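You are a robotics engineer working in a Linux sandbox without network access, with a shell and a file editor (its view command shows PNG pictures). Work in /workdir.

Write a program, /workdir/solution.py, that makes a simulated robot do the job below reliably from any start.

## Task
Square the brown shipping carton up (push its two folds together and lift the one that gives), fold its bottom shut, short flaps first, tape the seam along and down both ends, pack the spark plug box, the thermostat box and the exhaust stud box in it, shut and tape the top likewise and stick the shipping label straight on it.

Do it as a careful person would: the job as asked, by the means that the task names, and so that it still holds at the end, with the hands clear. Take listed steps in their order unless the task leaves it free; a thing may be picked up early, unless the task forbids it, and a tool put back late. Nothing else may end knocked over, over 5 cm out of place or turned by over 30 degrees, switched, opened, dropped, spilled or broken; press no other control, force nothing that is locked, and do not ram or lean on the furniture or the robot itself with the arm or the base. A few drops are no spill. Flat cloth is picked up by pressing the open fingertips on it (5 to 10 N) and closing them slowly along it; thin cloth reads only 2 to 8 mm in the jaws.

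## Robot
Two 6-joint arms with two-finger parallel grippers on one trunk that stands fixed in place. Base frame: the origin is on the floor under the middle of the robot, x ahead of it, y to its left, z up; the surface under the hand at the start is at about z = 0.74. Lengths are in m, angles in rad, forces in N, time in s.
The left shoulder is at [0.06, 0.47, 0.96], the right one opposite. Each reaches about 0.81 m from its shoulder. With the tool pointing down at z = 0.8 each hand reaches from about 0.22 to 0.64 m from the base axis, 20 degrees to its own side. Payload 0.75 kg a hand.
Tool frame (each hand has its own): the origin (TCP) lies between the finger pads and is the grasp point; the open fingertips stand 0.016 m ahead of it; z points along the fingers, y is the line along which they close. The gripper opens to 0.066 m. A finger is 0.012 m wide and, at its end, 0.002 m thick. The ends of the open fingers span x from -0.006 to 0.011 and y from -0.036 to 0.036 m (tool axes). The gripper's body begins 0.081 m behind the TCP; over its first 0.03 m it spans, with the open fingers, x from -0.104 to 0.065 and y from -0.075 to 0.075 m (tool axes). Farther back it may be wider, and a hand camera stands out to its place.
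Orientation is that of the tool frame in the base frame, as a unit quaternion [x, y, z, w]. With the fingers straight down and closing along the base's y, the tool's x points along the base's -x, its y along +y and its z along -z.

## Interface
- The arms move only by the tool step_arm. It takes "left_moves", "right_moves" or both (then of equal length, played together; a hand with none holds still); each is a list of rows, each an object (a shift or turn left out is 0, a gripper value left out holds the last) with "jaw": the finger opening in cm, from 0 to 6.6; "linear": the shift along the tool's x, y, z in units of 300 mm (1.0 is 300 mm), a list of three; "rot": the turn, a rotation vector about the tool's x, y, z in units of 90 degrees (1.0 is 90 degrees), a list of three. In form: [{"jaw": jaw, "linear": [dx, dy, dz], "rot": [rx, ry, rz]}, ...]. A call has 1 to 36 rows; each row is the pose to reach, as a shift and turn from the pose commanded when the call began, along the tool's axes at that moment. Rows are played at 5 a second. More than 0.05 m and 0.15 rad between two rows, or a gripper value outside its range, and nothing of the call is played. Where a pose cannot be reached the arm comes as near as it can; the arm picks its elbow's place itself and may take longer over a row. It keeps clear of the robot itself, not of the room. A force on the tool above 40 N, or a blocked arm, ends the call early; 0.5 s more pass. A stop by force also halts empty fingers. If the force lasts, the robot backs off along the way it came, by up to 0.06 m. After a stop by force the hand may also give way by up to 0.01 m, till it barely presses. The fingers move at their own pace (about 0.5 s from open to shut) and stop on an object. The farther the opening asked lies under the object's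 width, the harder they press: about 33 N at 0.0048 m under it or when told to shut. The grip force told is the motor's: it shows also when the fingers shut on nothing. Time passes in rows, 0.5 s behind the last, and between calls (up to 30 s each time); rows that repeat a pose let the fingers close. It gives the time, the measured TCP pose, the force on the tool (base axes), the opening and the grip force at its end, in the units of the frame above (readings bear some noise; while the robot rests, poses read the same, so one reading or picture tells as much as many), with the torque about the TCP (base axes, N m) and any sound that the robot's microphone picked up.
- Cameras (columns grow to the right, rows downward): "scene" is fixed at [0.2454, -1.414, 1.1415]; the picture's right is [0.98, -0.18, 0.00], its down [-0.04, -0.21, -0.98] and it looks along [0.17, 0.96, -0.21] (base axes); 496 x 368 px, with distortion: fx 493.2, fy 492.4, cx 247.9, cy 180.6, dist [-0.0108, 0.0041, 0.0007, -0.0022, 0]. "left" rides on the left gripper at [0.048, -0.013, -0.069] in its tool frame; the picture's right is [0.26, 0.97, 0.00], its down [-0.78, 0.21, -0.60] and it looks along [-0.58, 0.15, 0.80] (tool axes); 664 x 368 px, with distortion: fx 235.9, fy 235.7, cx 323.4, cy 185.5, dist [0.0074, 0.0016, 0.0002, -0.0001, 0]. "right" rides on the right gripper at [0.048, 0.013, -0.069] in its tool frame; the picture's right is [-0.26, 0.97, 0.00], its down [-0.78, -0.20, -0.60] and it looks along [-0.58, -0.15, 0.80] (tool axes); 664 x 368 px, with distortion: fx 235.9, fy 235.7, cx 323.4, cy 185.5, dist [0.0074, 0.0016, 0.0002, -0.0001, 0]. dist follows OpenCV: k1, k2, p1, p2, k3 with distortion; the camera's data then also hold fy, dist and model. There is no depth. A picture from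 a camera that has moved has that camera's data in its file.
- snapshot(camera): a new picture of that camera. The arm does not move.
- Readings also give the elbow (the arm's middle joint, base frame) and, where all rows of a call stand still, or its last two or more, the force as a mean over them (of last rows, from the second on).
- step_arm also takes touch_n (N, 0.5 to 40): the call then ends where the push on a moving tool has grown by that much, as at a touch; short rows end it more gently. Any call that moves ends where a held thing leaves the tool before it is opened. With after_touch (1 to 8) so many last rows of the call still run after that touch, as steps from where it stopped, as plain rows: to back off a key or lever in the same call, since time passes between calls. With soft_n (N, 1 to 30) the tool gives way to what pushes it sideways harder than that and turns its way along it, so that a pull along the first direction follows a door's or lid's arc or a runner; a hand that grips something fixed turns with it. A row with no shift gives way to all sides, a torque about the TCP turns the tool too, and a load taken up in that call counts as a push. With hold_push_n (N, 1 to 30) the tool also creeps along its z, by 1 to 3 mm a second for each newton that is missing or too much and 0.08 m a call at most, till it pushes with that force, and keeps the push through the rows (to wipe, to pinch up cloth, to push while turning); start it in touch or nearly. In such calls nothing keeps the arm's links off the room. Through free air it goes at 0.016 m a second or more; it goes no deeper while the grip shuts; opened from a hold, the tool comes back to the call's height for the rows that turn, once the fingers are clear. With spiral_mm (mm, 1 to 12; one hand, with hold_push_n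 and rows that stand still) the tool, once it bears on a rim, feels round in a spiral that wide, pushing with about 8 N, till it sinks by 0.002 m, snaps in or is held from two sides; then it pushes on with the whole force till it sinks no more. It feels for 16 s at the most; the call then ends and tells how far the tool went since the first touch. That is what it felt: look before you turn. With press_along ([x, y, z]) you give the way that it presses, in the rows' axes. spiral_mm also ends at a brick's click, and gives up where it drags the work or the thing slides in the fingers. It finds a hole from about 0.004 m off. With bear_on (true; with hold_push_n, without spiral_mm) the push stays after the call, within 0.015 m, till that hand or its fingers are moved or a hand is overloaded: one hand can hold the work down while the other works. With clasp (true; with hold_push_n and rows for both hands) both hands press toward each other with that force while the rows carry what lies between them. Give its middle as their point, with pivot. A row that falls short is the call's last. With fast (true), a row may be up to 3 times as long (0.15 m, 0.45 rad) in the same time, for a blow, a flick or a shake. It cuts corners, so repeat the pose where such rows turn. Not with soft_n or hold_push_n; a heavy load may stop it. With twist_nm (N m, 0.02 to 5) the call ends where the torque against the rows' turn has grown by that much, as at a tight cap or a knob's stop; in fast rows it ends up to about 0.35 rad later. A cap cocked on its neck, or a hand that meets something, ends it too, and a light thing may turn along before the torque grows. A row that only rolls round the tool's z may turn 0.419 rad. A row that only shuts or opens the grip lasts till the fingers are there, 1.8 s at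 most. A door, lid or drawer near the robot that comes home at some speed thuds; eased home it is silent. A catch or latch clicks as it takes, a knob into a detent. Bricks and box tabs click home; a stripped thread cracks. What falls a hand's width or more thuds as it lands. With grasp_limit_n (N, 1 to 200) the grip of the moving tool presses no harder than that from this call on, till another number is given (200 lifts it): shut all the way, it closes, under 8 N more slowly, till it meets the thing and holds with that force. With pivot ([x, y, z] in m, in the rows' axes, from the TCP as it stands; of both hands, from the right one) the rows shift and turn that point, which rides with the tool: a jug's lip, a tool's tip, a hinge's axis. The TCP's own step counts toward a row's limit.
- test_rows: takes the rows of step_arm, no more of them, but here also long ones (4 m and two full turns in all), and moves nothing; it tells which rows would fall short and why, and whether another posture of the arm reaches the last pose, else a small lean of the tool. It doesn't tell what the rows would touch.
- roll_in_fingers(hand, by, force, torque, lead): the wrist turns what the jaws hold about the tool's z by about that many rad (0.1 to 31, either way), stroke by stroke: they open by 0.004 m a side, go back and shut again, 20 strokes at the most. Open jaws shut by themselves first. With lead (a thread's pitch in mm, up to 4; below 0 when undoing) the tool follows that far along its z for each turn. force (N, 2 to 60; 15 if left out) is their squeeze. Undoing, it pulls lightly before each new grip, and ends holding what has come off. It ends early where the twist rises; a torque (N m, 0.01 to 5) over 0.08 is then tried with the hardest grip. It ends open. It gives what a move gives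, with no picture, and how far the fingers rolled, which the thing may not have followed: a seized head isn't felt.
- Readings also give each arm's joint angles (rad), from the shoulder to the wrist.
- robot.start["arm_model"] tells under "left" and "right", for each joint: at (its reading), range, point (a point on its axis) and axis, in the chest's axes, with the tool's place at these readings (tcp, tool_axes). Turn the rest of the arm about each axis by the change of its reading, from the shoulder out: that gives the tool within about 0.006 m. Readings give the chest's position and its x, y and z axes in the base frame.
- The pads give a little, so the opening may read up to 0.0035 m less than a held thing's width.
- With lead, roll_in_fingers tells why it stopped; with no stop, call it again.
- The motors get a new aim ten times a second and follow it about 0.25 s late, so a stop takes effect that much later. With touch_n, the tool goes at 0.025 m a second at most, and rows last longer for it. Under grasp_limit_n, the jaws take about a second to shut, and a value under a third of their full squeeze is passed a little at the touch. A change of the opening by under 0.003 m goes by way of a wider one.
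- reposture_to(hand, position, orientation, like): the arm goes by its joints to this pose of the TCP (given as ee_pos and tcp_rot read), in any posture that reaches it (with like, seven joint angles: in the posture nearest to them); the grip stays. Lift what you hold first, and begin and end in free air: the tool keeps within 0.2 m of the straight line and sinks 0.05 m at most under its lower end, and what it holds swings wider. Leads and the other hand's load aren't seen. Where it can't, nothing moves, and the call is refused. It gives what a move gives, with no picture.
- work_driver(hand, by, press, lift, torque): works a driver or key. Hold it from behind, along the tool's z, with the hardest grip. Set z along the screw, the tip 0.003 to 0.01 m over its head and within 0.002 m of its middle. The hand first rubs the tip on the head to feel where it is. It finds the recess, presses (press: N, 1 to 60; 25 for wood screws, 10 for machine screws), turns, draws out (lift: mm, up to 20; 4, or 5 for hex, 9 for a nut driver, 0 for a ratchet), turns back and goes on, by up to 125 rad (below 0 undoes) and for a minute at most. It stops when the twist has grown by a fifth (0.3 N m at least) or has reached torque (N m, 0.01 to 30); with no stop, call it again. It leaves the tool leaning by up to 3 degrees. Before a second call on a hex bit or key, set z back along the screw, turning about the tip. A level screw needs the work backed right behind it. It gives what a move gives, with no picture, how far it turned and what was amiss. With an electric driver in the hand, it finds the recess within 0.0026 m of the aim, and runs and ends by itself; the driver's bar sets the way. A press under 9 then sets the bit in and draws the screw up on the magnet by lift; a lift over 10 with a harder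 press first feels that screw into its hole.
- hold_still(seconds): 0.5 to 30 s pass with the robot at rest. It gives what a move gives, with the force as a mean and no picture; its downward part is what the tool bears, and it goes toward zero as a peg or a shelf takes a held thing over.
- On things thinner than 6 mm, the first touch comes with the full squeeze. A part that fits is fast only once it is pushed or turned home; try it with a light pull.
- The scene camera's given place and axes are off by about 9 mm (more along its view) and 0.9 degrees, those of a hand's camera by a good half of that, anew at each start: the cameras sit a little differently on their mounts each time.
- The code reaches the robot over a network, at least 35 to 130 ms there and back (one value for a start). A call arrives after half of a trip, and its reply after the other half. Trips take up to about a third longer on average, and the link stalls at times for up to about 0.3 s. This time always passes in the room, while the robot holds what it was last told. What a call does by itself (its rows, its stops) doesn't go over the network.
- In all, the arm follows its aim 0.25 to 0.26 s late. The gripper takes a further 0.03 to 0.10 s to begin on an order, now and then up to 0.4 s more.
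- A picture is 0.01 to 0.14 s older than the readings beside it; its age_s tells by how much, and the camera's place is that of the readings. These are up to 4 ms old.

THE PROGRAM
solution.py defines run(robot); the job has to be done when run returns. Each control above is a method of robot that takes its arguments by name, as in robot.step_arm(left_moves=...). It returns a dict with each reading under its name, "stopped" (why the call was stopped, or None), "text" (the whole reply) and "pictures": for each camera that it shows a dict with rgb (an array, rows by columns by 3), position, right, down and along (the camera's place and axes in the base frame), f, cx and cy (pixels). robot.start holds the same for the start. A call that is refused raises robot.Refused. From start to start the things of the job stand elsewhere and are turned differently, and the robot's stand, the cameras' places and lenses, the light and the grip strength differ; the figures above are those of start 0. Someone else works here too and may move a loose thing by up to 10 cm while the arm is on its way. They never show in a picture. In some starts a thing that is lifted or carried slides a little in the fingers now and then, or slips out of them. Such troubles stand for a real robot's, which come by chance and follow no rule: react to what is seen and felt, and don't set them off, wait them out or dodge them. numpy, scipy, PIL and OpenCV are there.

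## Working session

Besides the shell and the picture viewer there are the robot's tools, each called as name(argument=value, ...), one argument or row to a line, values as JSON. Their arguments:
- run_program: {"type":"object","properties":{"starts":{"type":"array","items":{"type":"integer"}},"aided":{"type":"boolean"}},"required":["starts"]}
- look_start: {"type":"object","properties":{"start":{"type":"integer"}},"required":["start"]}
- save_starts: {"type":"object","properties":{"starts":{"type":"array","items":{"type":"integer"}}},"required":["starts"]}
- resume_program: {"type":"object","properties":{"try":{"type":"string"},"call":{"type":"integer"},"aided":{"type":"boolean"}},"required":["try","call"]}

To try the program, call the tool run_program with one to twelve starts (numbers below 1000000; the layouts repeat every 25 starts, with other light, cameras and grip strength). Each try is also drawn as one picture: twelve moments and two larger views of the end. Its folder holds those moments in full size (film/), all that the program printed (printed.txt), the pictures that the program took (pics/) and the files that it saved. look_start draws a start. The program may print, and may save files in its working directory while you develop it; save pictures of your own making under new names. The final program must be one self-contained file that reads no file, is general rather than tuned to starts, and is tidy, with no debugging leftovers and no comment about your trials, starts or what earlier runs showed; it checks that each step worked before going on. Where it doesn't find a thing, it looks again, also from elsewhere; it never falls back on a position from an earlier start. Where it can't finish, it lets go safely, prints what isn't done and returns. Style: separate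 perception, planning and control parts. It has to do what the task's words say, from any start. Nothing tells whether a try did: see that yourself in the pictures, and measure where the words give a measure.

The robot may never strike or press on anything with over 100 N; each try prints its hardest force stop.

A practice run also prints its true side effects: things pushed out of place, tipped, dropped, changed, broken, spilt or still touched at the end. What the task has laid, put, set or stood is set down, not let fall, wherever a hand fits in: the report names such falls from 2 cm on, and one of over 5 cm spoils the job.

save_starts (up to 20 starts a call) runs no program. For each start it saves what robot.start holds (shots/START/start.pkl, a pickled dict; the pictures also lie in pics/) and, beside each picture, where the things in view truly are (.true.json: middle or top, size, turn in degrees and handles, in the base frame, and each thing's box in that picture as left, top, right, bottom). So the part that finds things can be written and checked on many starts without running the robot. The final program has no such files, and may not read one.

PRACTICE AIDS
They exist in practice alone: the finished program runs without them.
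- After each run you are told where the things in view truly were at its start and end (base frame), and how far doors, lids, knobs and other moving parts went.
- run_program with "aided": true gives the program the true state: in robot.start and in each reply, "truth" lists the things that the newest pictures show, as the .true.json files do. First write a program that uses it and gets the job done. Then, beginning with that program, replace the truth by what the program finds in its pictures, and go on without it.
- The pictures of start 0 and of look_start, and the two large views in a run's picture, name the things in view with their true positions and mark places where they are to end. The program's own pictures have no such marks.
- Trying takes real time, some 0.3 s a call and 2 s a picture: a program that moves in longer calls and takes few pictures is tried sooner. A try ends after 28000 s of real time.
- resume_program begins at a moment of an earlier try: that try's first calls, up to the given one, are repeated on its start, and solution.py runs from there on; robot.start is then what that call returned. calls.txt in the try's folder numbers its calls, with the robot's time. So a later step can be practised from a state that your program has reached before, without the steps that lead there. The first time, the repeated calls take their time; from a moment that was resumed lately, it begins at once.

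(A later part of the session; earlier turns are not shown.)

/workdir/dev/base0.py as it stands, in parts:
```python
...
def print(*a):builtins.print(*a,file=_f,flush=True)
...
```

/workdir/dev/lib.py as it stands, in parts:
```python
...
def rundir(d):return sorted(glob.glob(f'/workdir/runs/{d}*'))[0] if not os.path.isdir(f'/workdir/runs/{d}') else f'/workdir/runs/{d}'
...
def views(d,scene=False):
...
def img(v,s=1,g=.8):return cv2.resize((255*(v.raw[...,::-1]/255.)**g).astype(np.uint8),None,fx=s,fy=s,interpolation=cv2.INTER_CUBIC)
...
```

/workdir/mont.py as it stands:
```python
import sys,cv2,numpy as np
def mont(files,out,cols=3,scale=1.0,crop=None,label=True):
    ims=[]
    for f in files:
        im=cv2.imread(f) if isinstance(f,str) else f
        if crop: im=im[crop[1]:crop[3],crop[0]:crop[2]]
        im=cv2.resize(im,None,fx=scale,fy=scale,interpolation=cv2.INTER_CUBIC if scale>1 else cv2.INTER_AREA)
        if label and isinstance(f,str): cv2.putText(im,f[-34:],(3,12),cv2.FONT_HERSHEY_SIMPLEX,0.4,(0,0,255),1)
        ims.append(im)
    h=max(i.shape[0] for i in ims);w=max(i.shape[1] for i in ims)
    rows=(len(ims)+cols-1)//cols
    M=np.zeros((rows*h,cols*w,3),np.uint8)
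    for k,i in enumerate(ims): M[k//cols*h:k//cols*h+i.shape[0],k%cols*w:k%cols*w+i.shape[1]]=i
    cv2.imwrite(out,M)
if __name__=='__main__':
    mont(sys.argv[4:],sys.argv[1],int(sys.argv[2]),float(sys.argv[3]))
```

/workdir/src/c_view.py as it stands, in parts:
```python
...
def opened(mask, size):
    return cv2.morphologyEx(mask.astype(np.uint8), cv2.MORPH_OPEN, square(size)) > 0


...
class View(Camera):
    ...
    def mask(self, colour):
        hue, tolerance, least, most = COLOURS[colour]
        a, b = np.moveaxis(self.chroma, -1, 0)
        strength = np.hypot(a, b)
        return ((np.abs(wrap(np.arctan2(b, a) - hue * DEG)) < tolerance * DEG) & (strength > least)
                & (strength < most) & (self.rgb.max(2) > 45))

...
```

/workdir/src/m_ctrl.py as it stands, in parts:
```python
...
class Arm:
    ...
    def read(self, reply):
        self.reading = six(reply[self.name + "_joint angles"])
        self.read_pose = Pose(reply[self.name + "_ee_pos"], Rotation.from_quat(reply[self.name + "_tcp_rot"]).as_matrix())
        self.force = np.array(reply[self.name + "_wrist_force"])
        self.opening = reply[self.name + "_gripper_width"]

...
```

```bash
cd /workdir; cat src/i_route.py src/j_grasp.py; grep -v "^\[.*\] \(swing\|lift\|bend\|borne\)" runs/047_start2/out.txt | cut -c1-220 | head -150
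```

```text
# =============================================================================
# Planning: ways through free air
# =============================================================================

CLEARANCE = 0.03
TABLE_TOP = Block(on_table(0.5, 0, 0, -0.1), (2, 3, 0.2))
ROBOT_STAND = [Block(Pose((-0.03, 0, 0.795)), (0.4, 1.2, 0.07)),
               *(Block(Pose((0.06, y, 0.9)), (0.15, 0.15, 0.16)) for y in (-0.47, 0.47))]
# Where things may be before the table has been looked at.
UNSEEN = [Block(on_table(0.5, 0, 0, 0.05), (2, 3, 0.1)), Block(on_table(0.85, 0, 0, 0.15), (0.4, 3, 0.3))]
JOINT_LEVER = vec(0.45, 0.45, 0.35, 0.15, 0.2, 0.1)


@lru_cache
def hand_spheres(jaw):
    """Spheres that cover the hand, in the tool frame."""
    finger = [(x, jaw / 2 + out, z, radius) for x, out, z, radius in (
        (0.003, 0, 0.012, 0.004), (0.003, 0.001, 0.001, 0.008), (0.002, 0.003, -0.014, 0.012),
        (-0.007, 0.011, -0.035, 0.011), (0.011, 0.011, -0.035, 0.011),
        (-0.015, 0.017, -0.06, 0.013), (0.015, 0.017, -0.06, 0.013))]
    rail = [(x, y, z, 0.012) for x, z in ((-0.018, -0.089), (0.018, -0.089), (-0.018, -0.103), (0.018, -0.103))
            for y in (0.011, 0.039, 0.067)]
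    cameras = [(0.05, 0.012, -0.077, 0.016), (-0.09, 0.015, -0.115, 0.018)]
    half = np.array(finger + rail + cameras)
    return Spheres(half, half * vec(1, -1, 1, 1), [(-0.055, 0, -0.14, 0.02), (-0.085, 0, -0.133, 0.028)],
                   [(0, 0, z, 0.036) for z in (-0.135, -0.168, -0.2)])


def arm_spheres(arm, joints, jaw=None):
    """Spheres that cover the hand, what it holds, and the arm's two long links."""
    elbow, wrist, tool = arm.chain.links(joints)
    links = np.vstack([np.linspace(wrist, elbow, 9)[1:], np.linspace(elbow, arm.chain.shoulder, 9)[1:4]])
    hand = Spheres(hand_spheres(jaw or arm.jaw).rows, arm.load.rows)
    return Spheres(hand.at(tool).rows, np.insert(links, 3, 0.03, axis=1))


class Route:
    """A way through sets of joint angles; calling it gives the angles at a share of the way."""

    def __init__(self, *stops):
        self.stops = np.array(stops)
        self.marks = np.cumsum([0, *np.linalg.norm(np.diff(self.stops, axis=0) * JOINT_LEVER, axis=1) + 1e-9])

    def __call__(self, share):
        return np.array([np.interp(share * self.marks[-1], self.marks, column) for column in self.stops.T])

    def shares(self):
        return np.linspace(0, 1, 3 + int(self.marks[-1] / 0.02))[1:-1]


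def detours(chain, start, goal):
    """Joint angles by way of which the arm may get round things."""
    stops = []
    rest = chain.solve(rest_pose(chain))
    for q in (start, goal, (start + goal) / 2):
        tool = chain.tool(q)
        stops += [chain.solve(tool + lift * EZ - back * tool.R[:, 2], np.sign(q[4])) for lift, back in
                  ((0.05, 0), (0.12, 0), (0.22, 0), (0, 0.05), (0, 0.12), (0.08, 0.08), (0.18, 0.12))]
        stops += [q - vec(0, 0.35, 0, 0, 0, 0), q - vec(0, 0.7, -0.3, 0, 0, 0), np.concatenate([rest[:3], q[3:]])]
    stops = np.array([q for q in stops if q is not None])
    scatter = np.random.default_rng(0).normal(size=(2,) + stops.shape) * 0.35 - vec(0, 0.15, 0, 0, 0, 0)
    stops = np.clip(np.vstack([stops, *(stops + scatter)]), chain.low, chain.high)
    outward = [chain.mirror @ (chain.links(q)[1] - chain.shoulder) @ direction(q[0]) for q in stops]
    return stops[(np.abs(stops[:, 4]) > 0.15) & (stops[:, 2] > 0.7) & (np.array(outward) > 0.1)]


def find_route(arm, goal, obstacles):
    """The shortest Route to the goal that keeps clear of the obstacles, or None."""
    ends = [(spheres, spheres.gaps(obstacles)) for spheres in (arm_spheres(arm, q) for q in (arm.joints, goal))]

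    def clear(q):
        spheres = arm_spheres(arm, q)
        needed = [gaps - 0.004 + 0.12 * np.linalg.norm(spheres.centres - end.centres, axis=1).max() for end, gaps in ends]
        return (spheres.gaps(obstacles) > np.minimum(np.min(needed, 0), CLEARANCE)).all()

    def passable(*stops):
        leg = Route(*stops)
        return all(clear(leg(share)) for share in leg.shares())

    if passable(arm.joints, goal):
        return Route(arm.joints, goal)
    stops = np.array([arm.joints, goal] + [q for q in detours(arm.chain, arm.joints, goal) if clear(q)])
    cost = np.linalg.norm((stops[:, None] - stops) * JOINT_LEVER, axis=2) + 0.08
    proven = set()
    for _ in range(1500):
        onward, legs = dijkstra(cost, indices=1, return_predecessors=True)[1], [(0, 0)]
        if onward[0] < 0:
            break
        while legs[-1][1] != 1:
            legs.append((legs[-1][1], onward[legs[-1][1]]))
        for a, b in legs[1:]:
            if (a, b) not in proven and not passable(stops[a], stops[b]):
                cost[a, b] = cost[b, a] = np.inf
                break
            proven.add((a, b))
        else:
            return Route(*[stops[b] for _, b in legs])
    return None


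def plan_routes(arms, goals, obstacles):
    """Routes to the goals, {arm: joint angles}, as a list of stages in each of which the arms move together."""
    for order in (arms, arms[::-1]):
        routes, place = {}, {arm: arm.joints for arm in arms}
        for arm, other in (order, order[::-1]):
            if arm in goals:
                routes[arm] = find_route(arm, goals[arm], obstacles + [arm_spheres(other, place[other])])
                place[arm] = goals[arm]
        if all(routes.values()):
            if len(routes) == 2:
                pairs = ([arm_spheres(arm, routes[arm](share)) for arm in arms] for share in np.linspace(0.1, 0.9, 25))
                if all(one.gaps([other])[0] > CLEARANCE for one, other in pairs):
                    return [routes]
            return [{arm: route} for arm, route in routes.items()]
    raise Failure("no free way for the arms")


# =============================================================================
# Planning: taking and setting down the goods
# =============================================================================

GRIP_DEPTH, HOVER = 0.02, 0.055
# Where the goods go, in the order of packing: along and across the carton, and their turn.
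PACKING = {"spark plug box": (0, -0.038, 90 * DEG), "exhaust stud box": (0.041, 0.031, 0),
           "thermostat box": (-0.025, 0.032, 0)}


def room(arm, poses, obstacles, jaw=JAW_OPEN, least_ease=-5 * DEG):
    """The arm's smallest gap to the obstacles at these tool poses; -1 if it cannot take them with ease."""
    ease, bend = arm.chain.best_bend(poses, arm.bend)
    if ease < least_ease:
        return -1.0
    return min(arm_spheres(arm, arm.reach(pose, bend), jaw).gaps(obstacles).min() for pose in poses)


class Grasp:
    """A way to take a box across its x axis. The tool may tilt and shift along the box, and may meet it
    askew or leaning, in which case the closing jaws turn the box their way."""

    def __init__(self, arm, box, half_turn, tilt, shift, askew, lean):
        self.arm, self.box, self.tilt, self.way = arm, box, tilt, (half_turn, tilt, shift, askew, lean)
        point = vec(0, shift * box.size[1], max(0, box.size[2] / 2 - GRIP_DEPTH))
        R = pointing(np.pi / 2 + half_turn, np.pi / 2 - tilt)
        self.hold = tips_at(point, R)
        self.pose = box.pose @ tips_at(point - 0.009 * np.tan(lean) * EX, rot_z(askew) @ rot_y(lean) @ R)

    def adapted(self, box):
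        """The same grasp on the box as it is seen now, or None if that is not about where it was."""
        turn = wrap(box.pose.yaw - self.box.pose.yaw, np.pi)
        if (box.size != self.box.size).any() or max(np.linalg.norm(box.pose.p - self.box.pose.p), 0.08 * abs(turn)) > 0.014:
            return None
        return Grasp(self.arm, Block(Pose(box.pose.p, rot_z(turn) @ self.box.pose.R), box.size), *self.way)


def grasps(arms, box, obstacles, plain=False):
    """The grasps that the arms have room for, plainest first."""
    tilts = vec(0, 10, -10, 20, -20, 27, -27, 34, -34, 42, -42, 50, -50) * DEG
    ways = (product(tilts[:5], [0], [0], [0]) if plain else
            product(tilts, (0, 0.25, -0.25), vec(0, 12, -12, 25, -25) * DEG, vec(0, 10, -10, 20, -20) * DEG))
    for tilt, shift, askew, lean in sorted(ways, key=lambda way: np.abs(way) @ (1, 2, 2, 3)):
        width = box.size[0] / np.cos(askew) / np.cos(lean) + 0.012 * abs(askew) + 0.018 * abs(lean)
        for arm, half_turn in product(arms, (0, np.pi)) if width < JAW_OPEN - 0.0059 else ():
            grasp = Grasp(arm, box, half_turn, tilt, shift, askew, lean)
            if room(arm, [grasp.pose + HOVER * EZ, grasp.pose], obstacles) > 0.007:
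                yield grasp


def plan_packing(arms, box, name, carton, obstacles):
    """The grasp and the tool's pose in the carton that leave the hand most room, or None."""
    along, across, turn = PACKING[name]
    options, panels = [], carton.panels()
    for grasp in grasps(arms, box, obstacles, plain=True):
        for half_turn in (0, np.pi):
            foot = carton.pose @ Pose((along, across, -SHORT_CREASE), rot_z(turn + half_turn))
            for lean in np.arange(-20, 21, 5) * DEG:
                low_edge = Pose(EX * np.sign(lean) * box.size[0] / 2)
                pose = foot @ low_edge @ Pose(R=rot_y(lean)) @ Pose(EZ * box.size[2] / 2 - low_edge.p) @ grasp.hold
                gap = room(grasp.arm, [pose + 0.1 * EZ, pose + 0.05 * EZ, pose], panels, box.size[0] + 0.008)
                if gap > -0.002:
                    options.append((min(gap, 0.015) - 0.03 * abs(lean) - 0.005 * abs(grasp.tilt), grasp, pose))
    return max(options, key=lambda option: option[0])[1:] if options else None
[30 48s] calibration [0.94 0.91 0.97 0.99 0.88 0.8 1 0.78 0.93 0.94 1 0.99]
[33 55s] survey flat (401,-152,747 -101) 1,1,-0.2 gun 1,1,0.2 feeder -1,1,1.3 0,1,1.5 0,2,1.0 2,1,-0.8 st (390,-180,740 -90) (360,20,740 -75) (380,-170,740 -63)
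[33 55s] DONE look over the table cpu 8
[34 61s] CHECKPOINT 0 61.1
[36 65s] therm (351,173,760 173) tilt 0 err 1,2,0.6
[39 70s] therm (351,173,760 173) tilt 0 err 1,2,0.1
[49 85s] therm (368,379,760 180) tilt 0 err 2,1,0.0
[51 91s] exhau (495,115,755 145) tilt 0 err 2,1,-0.7
[54 95s] exhau (495,115,755 145) tilt 0 err 2,3,0.7
[66 114s] exhau (504,394,755 -89) tilt 0 err 1,1,-1.0
[69 118s] flat (401,-152,747 -101) t90 sk2 fl 0,0,0,0 err 3,1,-0.2
[72 122s] confirm [(0.0), (0.0)]
[77 127s] clasped -0.001 (401,-151,746 -101) t90 sk2 fl 0,0,0,0 l lag -5,-4,-3 F -13,15,4 r lag 0,5,-2 F -13,-13,11
[83 135s] flat (387,-179,747 -90) t90 sk2 fl 0,0,0,0 err 2,0,-0.5
[85 140s] confirm [(0.0)]
[96 153s] met -0.0015 0.004 0.0013 (391,-178,747 -90) t90 sk2 fl 0,0,0,0 l lag -5,-1,-3 F -5,10,6 r lag -3,9,1 F -10,-15,7
[97 156s] squeezed (393,-176,751 -90) t90 sk5 fl 0,0,0,0 l lag -6,-4,-2 F -5,13,10 r lag -6,21,2 F -1,-24,-9
[111 185s] carton (390,-151,815 -90) t90 sk72 fl 0,0,0,0 err 3,1,-0.7 sk 0 fl 0,0,-1,-1
[111 185s] DONE square the carton up cpu 11
[112 188s] CHECKPOINT 1 187.5
[114 191s] confirm [(0.0)]
[116 195s] !! stopped in row 4 (left hand) the held thing left the tool; the commanded pose is now the measured one
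[117 197s] pinched left 0.0033 (385,-151,820 -92) t84 sk67 fl 0,0,-14,0 l lag 1,3,-4 F 1,0,-6 r lag -1,3,2 F -9,-3,-8
[119 203s] stood (362,21,868 -74) t1 sk69 fl 0,0,-1,0 l lag -1,0,-1 F 2,-2,6 r lag -2,3,1 F -6,-2,-5
[124 209s] carton (362,21,866 -74) t0 sk69 fl 0,0,-1,0 err 3,0,0.0 sk 0 fl 0,0,-1,1
[124 209s] DONE stand the carton up cpu 1
[125 211s] CHECKPOINT 2 211.3
[127 214s] confirm [(0.0)]
[141 236s] carton (365,21,866 -78) t0 sk88 fl -1,83,-1,85 err 3,-1,-0.2 sk 2 fl 0,7,0,5
[141 236s] DONE fold the short flaps of the bottom cpu 1
[142 237s] CHECKPOINT 3 237.4
[144 240s] confirm [(0.0)]
[155 255s] carton (364,21,866 -77) t0 sk90 fl 43,86,43,86 err 3,2,-1.3 sk 0 fl -3,4,-1,4
[155 255s] DONE fold the long flaps of the bottom cpu 1
[156 257s] CHECKPOINT 4 257.0
[158 260s] confirm [(0.0)]
[164 267s] clasped -0.0033 (366,22,866 -77) t0 sk90 fl 42,87,42,87 l lag -2,-4,1 F -10,14,8 r lag -3,5,1 F -10,-14,6
[169 278s] carton (379,-173,866 -62) t0 sk89 fl 42,87,42,87 err 2,0,-0.6 sk 0 fl 0,3,1,3
[171 281s] gun err -2,0,-0.1
[187 310s] held gun true 4,-3,-2 seen -1,0,-8
[199 326s] roll 100,-50,13 K -17,-2,-1 true 124,-7,-56 read 107,-2,-51 lean 14,-2 F 5,2,-14 fl 89,89
[200 328s] roll 100,-3,13 K -17,-2,-1 true 124,-7,-10 read 107,-2,-6 lean 15,-2 F 2,1,-15 fl 89,89
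[201 330s] roll 105,12,15 K -17,-2,-1 true 122,-7,7 read 106,-1,11 lean 16,-2 F 1,3,-15 fl 89,89
[202 331s] roll 100,18,15 K -17,-2,-1 true 118,-5,12 read 100,-1,16 lean 16,-1 F 3,-3,-13 fl 89,89
[203 332s] roll 90,14,15 K -17,-2,-1 true 104,-6,11 read 89,0,15 lean 15,-1 F 3,-1,-2 fl 89,89
[204 334s] roll 85,-5,15 K -17,-2,-1 true 105,-1,9 read 89,9,12 lean 17,-1 F -1,5,17 fl 90,90
[205 338s] roll 10,-6,15 K -17,-2,-1 true 37,1,8 read 20,8,13 lean 18,0 F 10,-8,4 fl 90,90
[213 352s] roll -40,-6,28 K -17,-2,-1 true -7,-4,9 read -28,7,10 lean 33,-2 F 13,-9,0 fl 90,90
[214 355s] roll -90,-6,50 K -17,-2,-1 true -59,-7,8 read -85,1,4 lean 56,-3 F 18,-11,0 fl 90,90
[215 357s] roll -115,-6,57 K -17,-2,-1 true -85,-6,7 read -109,2,4 lean 62,-3 F 22,-11,-2 fl 90,90
[216 359s] roll -126,0,60 K -17,-2,-1 true -99,-9,7 read -123,0,3 lean 65,-4 F 25,-11,-4 fl 90,90
[217 361s] roll -116,-6,63 K -17,-2,-1 true -86,-4,7 read -110,5,2 lean 68,-4 F 13,-8,3 fl 90,90
[218 363s] roll -106,-12,65 K -17,-2,-1 true -79,-7,9 read -104,2,2 lean 68,-3 F -26,14,-1 fl 90,90
[219 364s] roll -106,-24,65 K -17,-2,-1 true -70,-4,9 read -100,6,-9 lean 76,-3 F 3,-1,7 fl 90,90
[220 366s] roll -106,-36,65 K -17,-2,-1 true -66,-8,8 read -101,1,-18 lean 79,-3 F -7,3,9 fl 90,90
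[221 367s] roll -106,-48,65 K -17,-2,-1 true -58,-7,9 read -95,6,-28 lean 82,-5 F 6,-4,8 fl 90,90
[222 369s] roll -106,-60,65 K -17,-2,-1 true -60,-13,8 read -99,3,-36 lean 83,-5 F -7,4,11 fl 90,90
[223 372s] roll -106,-46,58 K -17,-2,-1 true -57,-16,8 read -102,2,-32 lean 73,-6 F -21,10,-2 fl 90,90
[224 374s] roll -106,-50,50 K -17,-2,-1 true -49,-16,8 read -100,4,-28 lean 66,-6 F -20,12,2 fl 90,90
[225 377s] roll -106,-53,42 K -17,-2,-1 true -41,-15,7 read -96,5,-24 lean 60,-6 F -18,9,9 fl 90,90
[226 380s] roll -160,-50,42 K -17,-2,-1 true -88,-18,7 read -146,2,-33 lean 64,-7 F 21,-10,2 fl 90,90
[229 392s] !! heard snap
[232 404s] gun down [0.003 -0.002 0.004] (372,-159,866 -62) t0 sk88 fl 90,90,90,90 l lag 2,-2,1 F 7,-1,1 r lag -3,2,-3 F -9,2,7
[237 411s] carton (372,-159,866 -62) t0 sk88 fl 90,90,90,90 err 2,1,0.5 sk 1 fl 0,0,0,0
[240 414s] TAPE 1.0 [0.0, 0.0]
[240 414s] DONE tape the seam of the bottom cpu 3
[241 415s] CHECKPOINT 5 415.3
[243 418s] confirm [(0.0)]
[248 424s] clasped -0.005 (374,-164,866 -61) t0 sk88 fl 90,90,90,90 l lag 3,0,0 F -14,26,10 r lag -8,9,-4 F 24,-7,-5
[256 451s] carton (362,16,793 -75) t0 sk92 fl 1,0,0,0 err 2,1,-0.5 sk -1 fl -1,-4,-3,0
[256 451s] DONE turn the carton over cpu 1
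[257 453s] CHECKPOINT 6 452.7
[260 457s] confirm [(0.0)]
[271 472s] carton (362,15,793 -76) t0 sk92 fl -54,0,-51,0 err 2,2,0.3 sk -1 fl 0,1,-2,1
[271 472s] DONE spread the top flaps cpu 1
[272 474s] CHECKPOINT 7 474.1
[274 477s] spark (552,275,760 171) tilt 0 err 1,4,-0.2
[278 482s] spark (552,275,760 171) tilt 0 err 1,3,0.1
[293 505s] spark (328,9,767 15) tilt 0 err 1,0,-1.9 in -3,-35,-26
[293 505s] DONE pack the spark plug box cpu 1
[294 506s] CHECKPOINT 8 506.2
[296 509s] exhau (504,394,755 -89) tilt 0 err 1,3,-0.6
[300 513s] exhau (504,394,755 -89) tilt 0 err 1,2,-0.6
[312 531s] exhau (400,-10,762 -74) tilt 9 err 0,4,-0.4 in 33,31,-31
[312 531s] DONE pack the exhaust stud box cpu 1
[313 532s] CHECKPOINT 9 532.1
[315 535s] therm (368,379,760 180) tilt 0 err 1,2,-0.7
[319 541s] therm (296,338,760 179) tilt 0 err -1,2,-1.0
[319 541s] TROUBLE the thermostat box has been moved take:2288<pack:2474
[323 549s] therm (296,338,760 179) tilt 0 err 2,2,-0.0
[325 553s] therm (296,338,760 179) tilt 0 err 0,1,-0.7
[336 572s] therm (389,43,766 105) tilt 5 err 1,1,-0.5 in -25,32,-27
[336 572s] DONE pack the thermostat box cpu 1
[337 573s] CHECKPOINT 10 572.7
[340 576s] carton (364,11,793 -76) t0 sk92 fl -53,0,-51,0 err 3,2,1.1 sk -1 fl -2,3,-1,2
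[342 580s] confirm [(0.0)]
[355 600s] carton (367,11,792 -75) t0 sk92 fl -53,82,-51,83 err 3,1,0.4 sk -2 fl -1,8,-3,7
[355 600s] DONE fold the short flaps of the top cpu 1
[356 602s] CHECKPOINT 11 602.1
[358 605s] confirm [(0.0)]
[368 620s] carton (371,13,792 -77) t0 sk90 fl 38,86,38,86 err 1,-1,0.4 sk 0 fl 3,4,2,4
[368 620s] DONE fold the long flaps of the top cpu 1
[369 622s] CHECKPOINT 12 622.3
[371 625s] confirm [(0.0)]
[375 630s] clasped -0.002 (372,11,792 -76) t0 sk90 fl 37,86,38,86 l lag 0,-3,1 F -12,16,11 r lag -2,4,1 F -10,-12,7
[380 641s] carton (380,-171,792 -63) t0 sk90 fl 37,86,38,86 err 3,0,0.2 sk 0 fl 4,4,1,4
[382 644s] gun err -1,0,-0.0
[397 672s] held gun true 3,-5,-2 seen -6,0,-12
[407 686s] roll 100,-50,13 K -11,-2,-2 true 124,-11,-57 read 114,-3,-52 lean 16,-4 F 5,1,-13 fl 89,90
[408 690s] roll 100,-3,13 K -11,-2,-2 true 124,-7,-9 read 114,-1,-4 lean 16,-3 F 6,1,-15 fl 89,89
[409 692s] roll 105,12,15 K -11,-2,-2 true 116,-7,5 read 105,0,11 lean 15,-3 F 1,4,-11 fl 89,89
[410 693s] roll 100,18,15 K -11,-2,-2 true 111,-9,12 read 99,-1,18 lean 16,-3 F 2,2,-14 fl 89,89
[411 694s] roll 90,14,15 K -11,-2,-2 true 102,-6,10 read 92,0,16 lean 16,-3 F 6,-12,-4 fl 89,90
[412 696s] roll 85,-5,15 K -11,-2,-2 true 101,0,9 read 92,11,15 lean 17,-2 F 0,1,16 fl 90,90
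[413 700s] roll 10,-6,15 K -11,-2,-2 true 34,-3,9 read 23,8,14 lean 19,-2 F 10,-9,9 fl 90,90
[421 714s] roll -40,-6,28 K -11,-2,-2 true -7,-8,8 read -28,5,9 lean 34,-3 F 12,-7,5 fl 90,90
[422 716s] roll -90,-6,50 K -11,-2,-2 true -57,-10,7 read -80,1,2 lean 57,-3 F 17,-9,3 fl 90,90
[423 719s] roll -115,-6,57 K -11,-2,-2 true -83,-11,8 read -106,1,1 lean 64,-4 F 22,-9,3 fl 90,90
[424 721s] roll -126,0,60 K -11,-2,-2 true -97,-10,9 read -121,1,0 lean 67,-4 F 24,-11,0 fl 90,90
[425 723s] roll -116,-6,63 K -11,-2,-2 true -89,-12,7 read -112,0,-1 lean 70,-4 F 0,1,5 fl 90,90
[426 724s] roll -106,-12,65 K -11,-2,-2 true -76,-9,8 read -98,2,-1 lean 73,-4 F -6,2,7 fl 90,90
[427 726s] roll -106,-24,65 K -11,-2,-2 true -73,-10,8 read -97,3,-7 lean 76,-4 F -4,1,9 fl 90,90
[428 728s] roll -106,-36,65 K -11,-2,-2 true -69,-11,8 read -98,2,-15 lean 79,-4 F -6,5,9 fl 90,90
[429 729s] roll -106,-48,65 K -11,-2,-2 true -62,-8,7 read -96,4,-31 lean 82,-4 F 20,-12,7 fl 90,90
[430 731s] roll -106,-60,65 K -11,-2,-2 true -60,-13,8 read -94,2,-38 lean 84,-5 F -5,4,10 fl 90,90
[431 733s] roll -106,-46,58 K -11,-2,-2 true -58,-18,9 read -101,-1,-32 lean 75,-6 F -22,10,-7 fl 90,90
[432 736s] roll -106,-50,50 K -11,-2,-2 true -50,-15,9 read -98,3,-28 lean 68,-6 F -20,11,-1 fl 90,90
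[433 739s] roll -106,-53,42 K -11,-2,-2 true -45,-11,7 read -96,6,-24 lean 61,-5 F -18,10,5 fl 90,90
[434 742s] roll -160,-50,42 K -11,-2,-2 true -86,-16,8 read -143,5,-34 lean 66,-6 F 21,-10,6 fl 90,90
[437 753s] !! heard snap
[440 766s] gun down [0.001 -0.003 0.001] (376,-162,792 -63) t0 sk90 fl 90,90,90,90 l lag 4,-3,4 F 8,-2,2 r lag -1,3,0 F -9,4,6
[445 773s] carton (376,-162,792 -63) t0 sk90 fl 90,90,90,90 err 2,0,-0.1 sk 0 fl 0,0,0,0
[448 776s] TAPE 1.0 [(0.064), 0.0]
[448 776s] DONE tape the seam of the top cpu 3
[449 777s] CHECKPOINT 13 777.1
[453 782s] label (627,85,815 24) tilt 0 err 0,3,-1.4
[481 844s] label (322,-126,845 -67) tilt 0 err 16,-36,-0.8 on carton -16,-35,-1 2
[482 848s] DONE stick the label on cpu 1
[482 848s] CHECKPOINT 14 848.2
```

```bash
cd /workdir; ls runs | grep -E "^04[0-2]|^03[5-9]"; for d in runs/042*; do echo == $d; cat $d/out.txt | cut -c1-200 | tail -60; done | head -120; cat dev/old3.py | grep -n "def " 
```

```text
035_start14
036_start14
037_start14
038_start14
039_start14
040_start14
041_start14
042_start14
== runs/042_start14
[437 681s] !! heard rip, rip, rip
[437 681s] (0.1, -0.003, 13) K [-2 1 -0] true [119 -2 1] lean [17 1] Fr [6 2 -10]
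[438 682s] (0.105, 0.012, 15) K [-2 1 -0] true [108 -2 11] lean [15 1] Fr [2 3 -14]
[439 683s] (0.1, 0.018, 15) K [-2 1 -0] true [106 -3 17] lean [16 1] Fr [1 3 -14]
[440 685s] (0.09, 0.014, 15) K [-2 1 -0] true [95 -7 10] lean [16 -0] Fr [2 1 3]
[441 687s] (0.085, -0.005, 15) K [-2 1 -0] true [91 -0 8] lean [16 1] Fr [-1 1 15]
[442 691s] !! heard rip, rip
[442 691s] (0.01, -0.006, 15) K [-2 1 -0] true [22 0 8] lean [17 0] Fr [9 -10 7]
[451 703s]    left over [1 -1 4]
[451 703s] side K [-3 1 -0] true [20 0 8] lean [17 -0] Fr [5 -5 5]
[453 706s] !! heard rip, rip
[453 706s] (-0.04, -0.006, 28) K [-3 1 -0] true [-26 2 9] lean [31 -0] Fr [11 -8 4]
[454 708s] !! heard rip, rip
[454 708s] (-0.09, -0.006, 50) K [-3 1 -0] true [-77 -4 9] lean [55 -1] Fr [16 -9 2]
[455 708s] cpu 0.5
[456 710s] CHECKPOINT tapeA
[457 712s] !! heard rip
[457 712s] (-0.115, -0.006, 57) K [-3 1 -0] true [-103 -5 8] lean [62 -2] Fr [19 -10 2]
[458 714s] (-0.126, 0, 60) K [-3 1 -0] true [-127 -7 -8] lean [59 -2] Fr [23 -11 -3]
[459 716s] !! heard rip
[459 716s] (-0.116, -0.006, 63) K [-3 1 -0] true [-126 -7 -19] lean [60 -1] Fr [-8 3 1]
[460 718s] !! heard rip
[460 718s] (-0.106, -0.012, 65) K [-2 1 -0] true [-126 -10 -34] lean [58 -1] Fr [-10 1 1]
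[461 719s] !! heard rip
[461 719s] (-0.106, -0.024, 66) K [-2 1 -0] true [-127 -10 -45] lean [59 -2] Fr [11 -9 0]
[462 720s] !! heard snap, rip
[462 720s] (-0.106, -0.036, 66) K [-2 1 -0] true [-127 -10 -58] lean [59 -2] Fr [-9 1 2]
[464 722s] !! heard rip
[464 722s] (-0.106, -0.048, 66) K [-2 1 -1] true [-125 -10 -69] lean [59 -2] Fr [-7 1 1]
[465 722s] cpu 0.1
[466 723s] CHECKPOINT tapeB
[467 726s] (-0.106, -0.05, 58) K [-2 1 -1] true [-127 -4 -54] lean [51 -1] Fr [-22 10 -11]
[468 728s] !! heard snap
[468 728s] (-0.106, -0.052, 50) K [-2 1 -1] true [-128 -6 -56] lean [43 -1] Fr [-23 13 -10]
[469 731s] (-0.106, -0.055, 42) K [-2 1 -1] true [-131 -4 -56] lean [35 -1] Fr [-20 9 -8]
[470 734s] (-0.16, -0.06, 42) K [-2 1 -1] true [-175 -5 -74] lean [36 -2] Fr [20 -10 -2]
[470 734s] cpu 0.1
[470 734s] CHECKPOINT tapeC
[475 754s] over r tip [0.382 -0.508 0.791] err [-1.4 -1.3 -0.5] F [0.4 0.7 3.8] w 0.0218
[476 761s] down r tip [0.387 -0.509 0.75 ] err [3.5 -2.2 2.8] F [-5.7 0.4 7.9] w 0.0218
[482 769s] {'name': 'red tape gun', 'centre': [0.414, -0.484, 0.769], 'size': [0.307, 0.125, 0.058], 'yaw': 10.0, 'tilt': 0, 'foot_top_z': [0.74, 0.798], 'handles': [[0.325, -0.518, 0.769]], 'n': 482}
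[485 773s] cpu 0.6
[486 774s] CHECKPOINT ends
[486 774s] {'name': 'shipping label', 'centre': [0.55, 0.197, 0.815], 'size': [0.064, 0.1, 0.0], 'yaw': -88.0, 'tilt': 0, 'foot_top_z': [0.814, 0.816], 'n': 486}
[496 784s] 0.0004
[498 784s] {'name': 'shipping label', 'centre': [0.55, 0.197, 0.818], 'size': [0.064, 0.1, 0.0], 'yaw': -88.0, 'tilt': 0, 'foot_top_z': [0.815, 0.822], 'n': 498}
[503 793s] cpu 0.3
[504 794s] CHECKPOINT label1
[514 806s] hover [11 -4 37] 0.4451893731344825 32 [0.858, 0.908] [100 1 82] [-16.1 -5.7 -1.6] [-0 0.0002 -0.0002]
[516 808s] touch [9 -4 20] -0.5548106268655175 27 [0.844, 0.888] [101 1 83] [-14 -4.7 -1.1] [-0 0.0002 -0.0002]
[518 811s] low [2 -7 5] -0.5548106268655175 0 [0.844, 0.857] [101 2 83] [-11.2 -4.8 -1.5] [-0.001 0.0012 -0.0002]
[522 814s] pressed [2 -7 5] -0.5548106268655175 0 [0.844, 0.857] [34 1 3] [4.6 0.9 10.5] [-0.001 0.0012 -0.0002]
[524 816s] wiped [2 -7 5] -0.5548106268655175 0 [0.844, 0.857] [11 1 3] [15 7.6 -3.4] [-0.001 0.0012 -0.0002]
[526 818s] open [2 -6 3] -0.5548106268655175 0 [0.844, 0.853] [11 1 4] [13.2 6.8 -2.9] [-0.0013 0.0014 -0.0002]
[528 820s] out [1 -7 -0] -0.5548106268655175 0 [0.844, 0.847] [10 0 4] [12.3 6 -3.8] [-0.0013 0.0014 -0.0002]
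[530 822s] away [1 -7 -0] -0.5548106268655175 0 [0.844, 0.847] [10 -0 4] [11.4 5.4 -3 ] [-0.0013 0.0014 -0.0002]
[532 826s] wiped [-1 -6 -1] 0.4451893731344825 0 [0.844, 0.845] [-40 3 4] [-9.3 -9.3 4.7] [-0.0018 0.0035 -0.0002]
[535 828s] done [-1 -6 -1] 0.4451893731344825 0 [0.844, 0.845] [98 1 85] [-18.5 -4.9 -3.1] [-0.0018 0.0035 -0.0002]
[535 828s] cpu 0.6
[536 829s] CHECKPOINT label2
3:def TK():return upright(true_carton())
4:def krep(t):
6:def live():return SPY.t>400
7:def K_(J):
10:def obstacles(J):
13:def go(goals,speed=FAST,jaws=None,within=None):
19:def push(paths,n=1,speed=SLOW):
27:def gunback(J):
36:def others(J,name):return [o for o in obstacles(J) if o is not J.goods.get(name)]
37:def pick(J,name,g):
41:def park(J):
49:def clasp(K,k,rho,tau,gap,v=0):
52:def flip(J):
56:    def at(a,u,gap=-.007):
65:def splay(J):
67:    def at(a,ang,gap=0):
75:def pack(J):
88:def shorts(J):
90:    def hand(a,ang,gap=0):
100:def carry(J,P1):
102:    def at(a,s,gap=-.003):return clasp(Carton(K0.pose.toward(P1,s),K0.skew),WK[a],rho[a],35,gap,-.005)
107:def turnA(J):carry(J,on_table(.36,.01,-75*DEG))
108:def toB(J):carry(J,on_table(.36,-.17,-59*DEG))
109:def longs(J):
111:    def hand(a,ang,gap=0):
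122:def true_gun():
126:def gunat(x,z,lean):return JOB.S@Pose((x,0,z),axes(-EY,-EZ)@rot_z(lean*DEG))@JOB.grip
127:def trep(t):
130:def gunpick(J):
138:def tapeA(J):
140:    def left(x,z):return S@Pose(vec(x,0,z)-pointing(0,42*DEG)@vec(.011,0,.016),pointing(0,42*DEG))
147:    def left(z):return S@tips_at(vec(-.07,.062,z),pointing(-45*DEG,30*DEG,180*DEG))
151:def tapeB(J):
156:def tapeC(J):
160:def ends(J):
164:def label1(J):
166:    def at(x,z=0,dip=14):return F@Pose(vec(x,0,z)-pointing(0,dip*DEG,90*DEG)@FINGERTIP,pointing(0,dip*DEG,90*DEG))
173:def label2(J):
175:    def at(x,z,dip=21):return S@tips_at(vec(x,0,z),pointing(0,dip*DEG,90*DEG))
176:    def rt(x,z):return S@tips_at(vec(x,0,z+.003),pointing(np.pi,60*DEG))
177:    def rep(t):
```

```bash
cd /workdir; ls runs/047_start2 runs/047_start2/film | head -60; cat runs/047_start2/printed.txt | tail -30 | cut -c1-400; sed -n 195,232p runs/047_start2/calls.txt | cut -c1-200
```

```text
runs/047_start2:
calls.txt
ck_0.pkl
ck_1.pkl
ck_10.pkl
ck_11.pkl
ck_12.pkl
ck_13.pkl
ck_14.pkl
ck_2.pkl
ck_3.pkl
ck_4.pkl
ck_5.pkl
ck_6.pkl
ck_7.pkl
ck_8.pkl
ck_9.pkl
film
film.png
log.pkl
out.txt
pics
printed.txt
solution.py

runs/047_start2/film:
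00_0s.png
01_31s.png
02_76s.png
03_106s.png
04_140s.png
05_197s.png
06_250s.png
07_357s.png
08_442s.png
09_553s.png
10_767s.png
11_848s.png
ok 14
195 320.1 s step_arm
196 321.9 s step_arm
197 322.6 s step_arm
198 323.4 s step_arm
199 325.5 s step_arm
200 328.5 s step_arm
201 330.1 s step_arm
202 331.0 s step_arm
203 332.1 s step_arm
204 333.9 s step_arm
205 338.1 s step_arm
206 339.4 s step_arm
207 344.6 s step_arm
208 345.6 s step_arm
209 346.9 s step_arm
210 347.7 s step_arm
211 348.4 s step_arm
212 349.2 s step_arm
213 351.7 s step_arm
214 354.7 s step_arm
215 357.4 s step_arm
216 359.4 s step_arm
217 361.2 s step_arm
218 362.7 s step_arm
219 364.3 s step_arm
220 365.8 s step_arm
221 367.4 s step_arm
222 368.9 s step_arm
223 371.5 s step_arm
224 374.4 s step_arm
225 377.1 s step_arm
226 380.3 s step_arm
227 382.3 s step_arm
228 383.6 s step_arm
229 391.5 s step_arm
230 395.5 s step_arm
231 397.4 s step_arm
232 403.6 s step_arm
```

View /workdir/runs/047_start2/film.png

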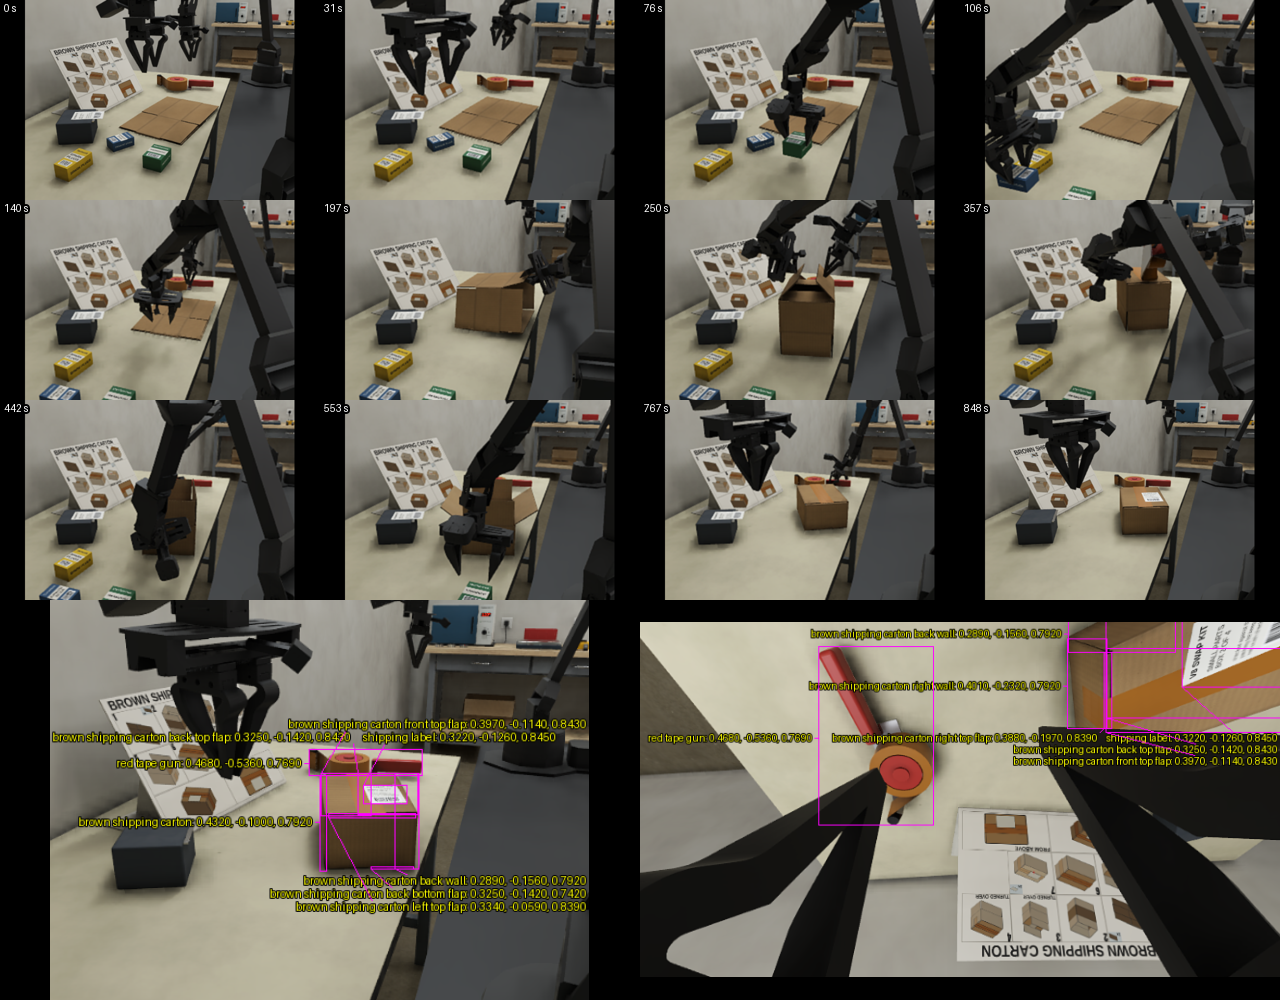

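```bash
cd /workdir; export OMP_NUM_THREADS=1; grep -n "held gun" runs/047*/out.txt; cat > /tmp/g1.py <<'E'
exec(open('/workdir/dev/lib.py').read())
ims=[]
for d,n in (('047_start2',187),('047_start2',397),('047_start13',None),('047_start19',None)):
    if n is None:n=int([l for l in open(rundir(d)+'/out.txt') if 'held gun' in l][0][1:].split()[0])
    v=[v for v in views(d) if v.n<=n and v.chain.name=='left'][-1]
    im=img(v);m=im//3
    m[v.mask('card')]=(0,120,0);m[v.mask('tape')]=(0,200,255);m[v.mask('red')]=(0,0,255);m[v.pale_mask]=(200,200,200)
    print(d,v.n,opened(v.mask('red'),3).sum())
    ims.append(np.hstack([im,m]))
cv2.imwrite('/workdir/v/a.png',np.vstack(ims))
E
python3 /tmp/g1.py
```

```text
runs/047_start13/out.txt:60:[184 316s] held gun true 0,-2,-18 seen -24,1,-19
runs/047_start19/out.txt:64:[222 375s] held gun true 1,-2,-4 seen -2,0,-6
runs/047_start2/out.txt:57:[187 310s] held gun true 4,-3,-2 seen -1,0,-8
runs/047_start2/out.txt:137:[397 672s] held gun true 3,-5,-2 seen -6,0,-12
047_start2 186 2462
047_start2 396 2101
047_start13 183 2785
047_start19 221 2873
```

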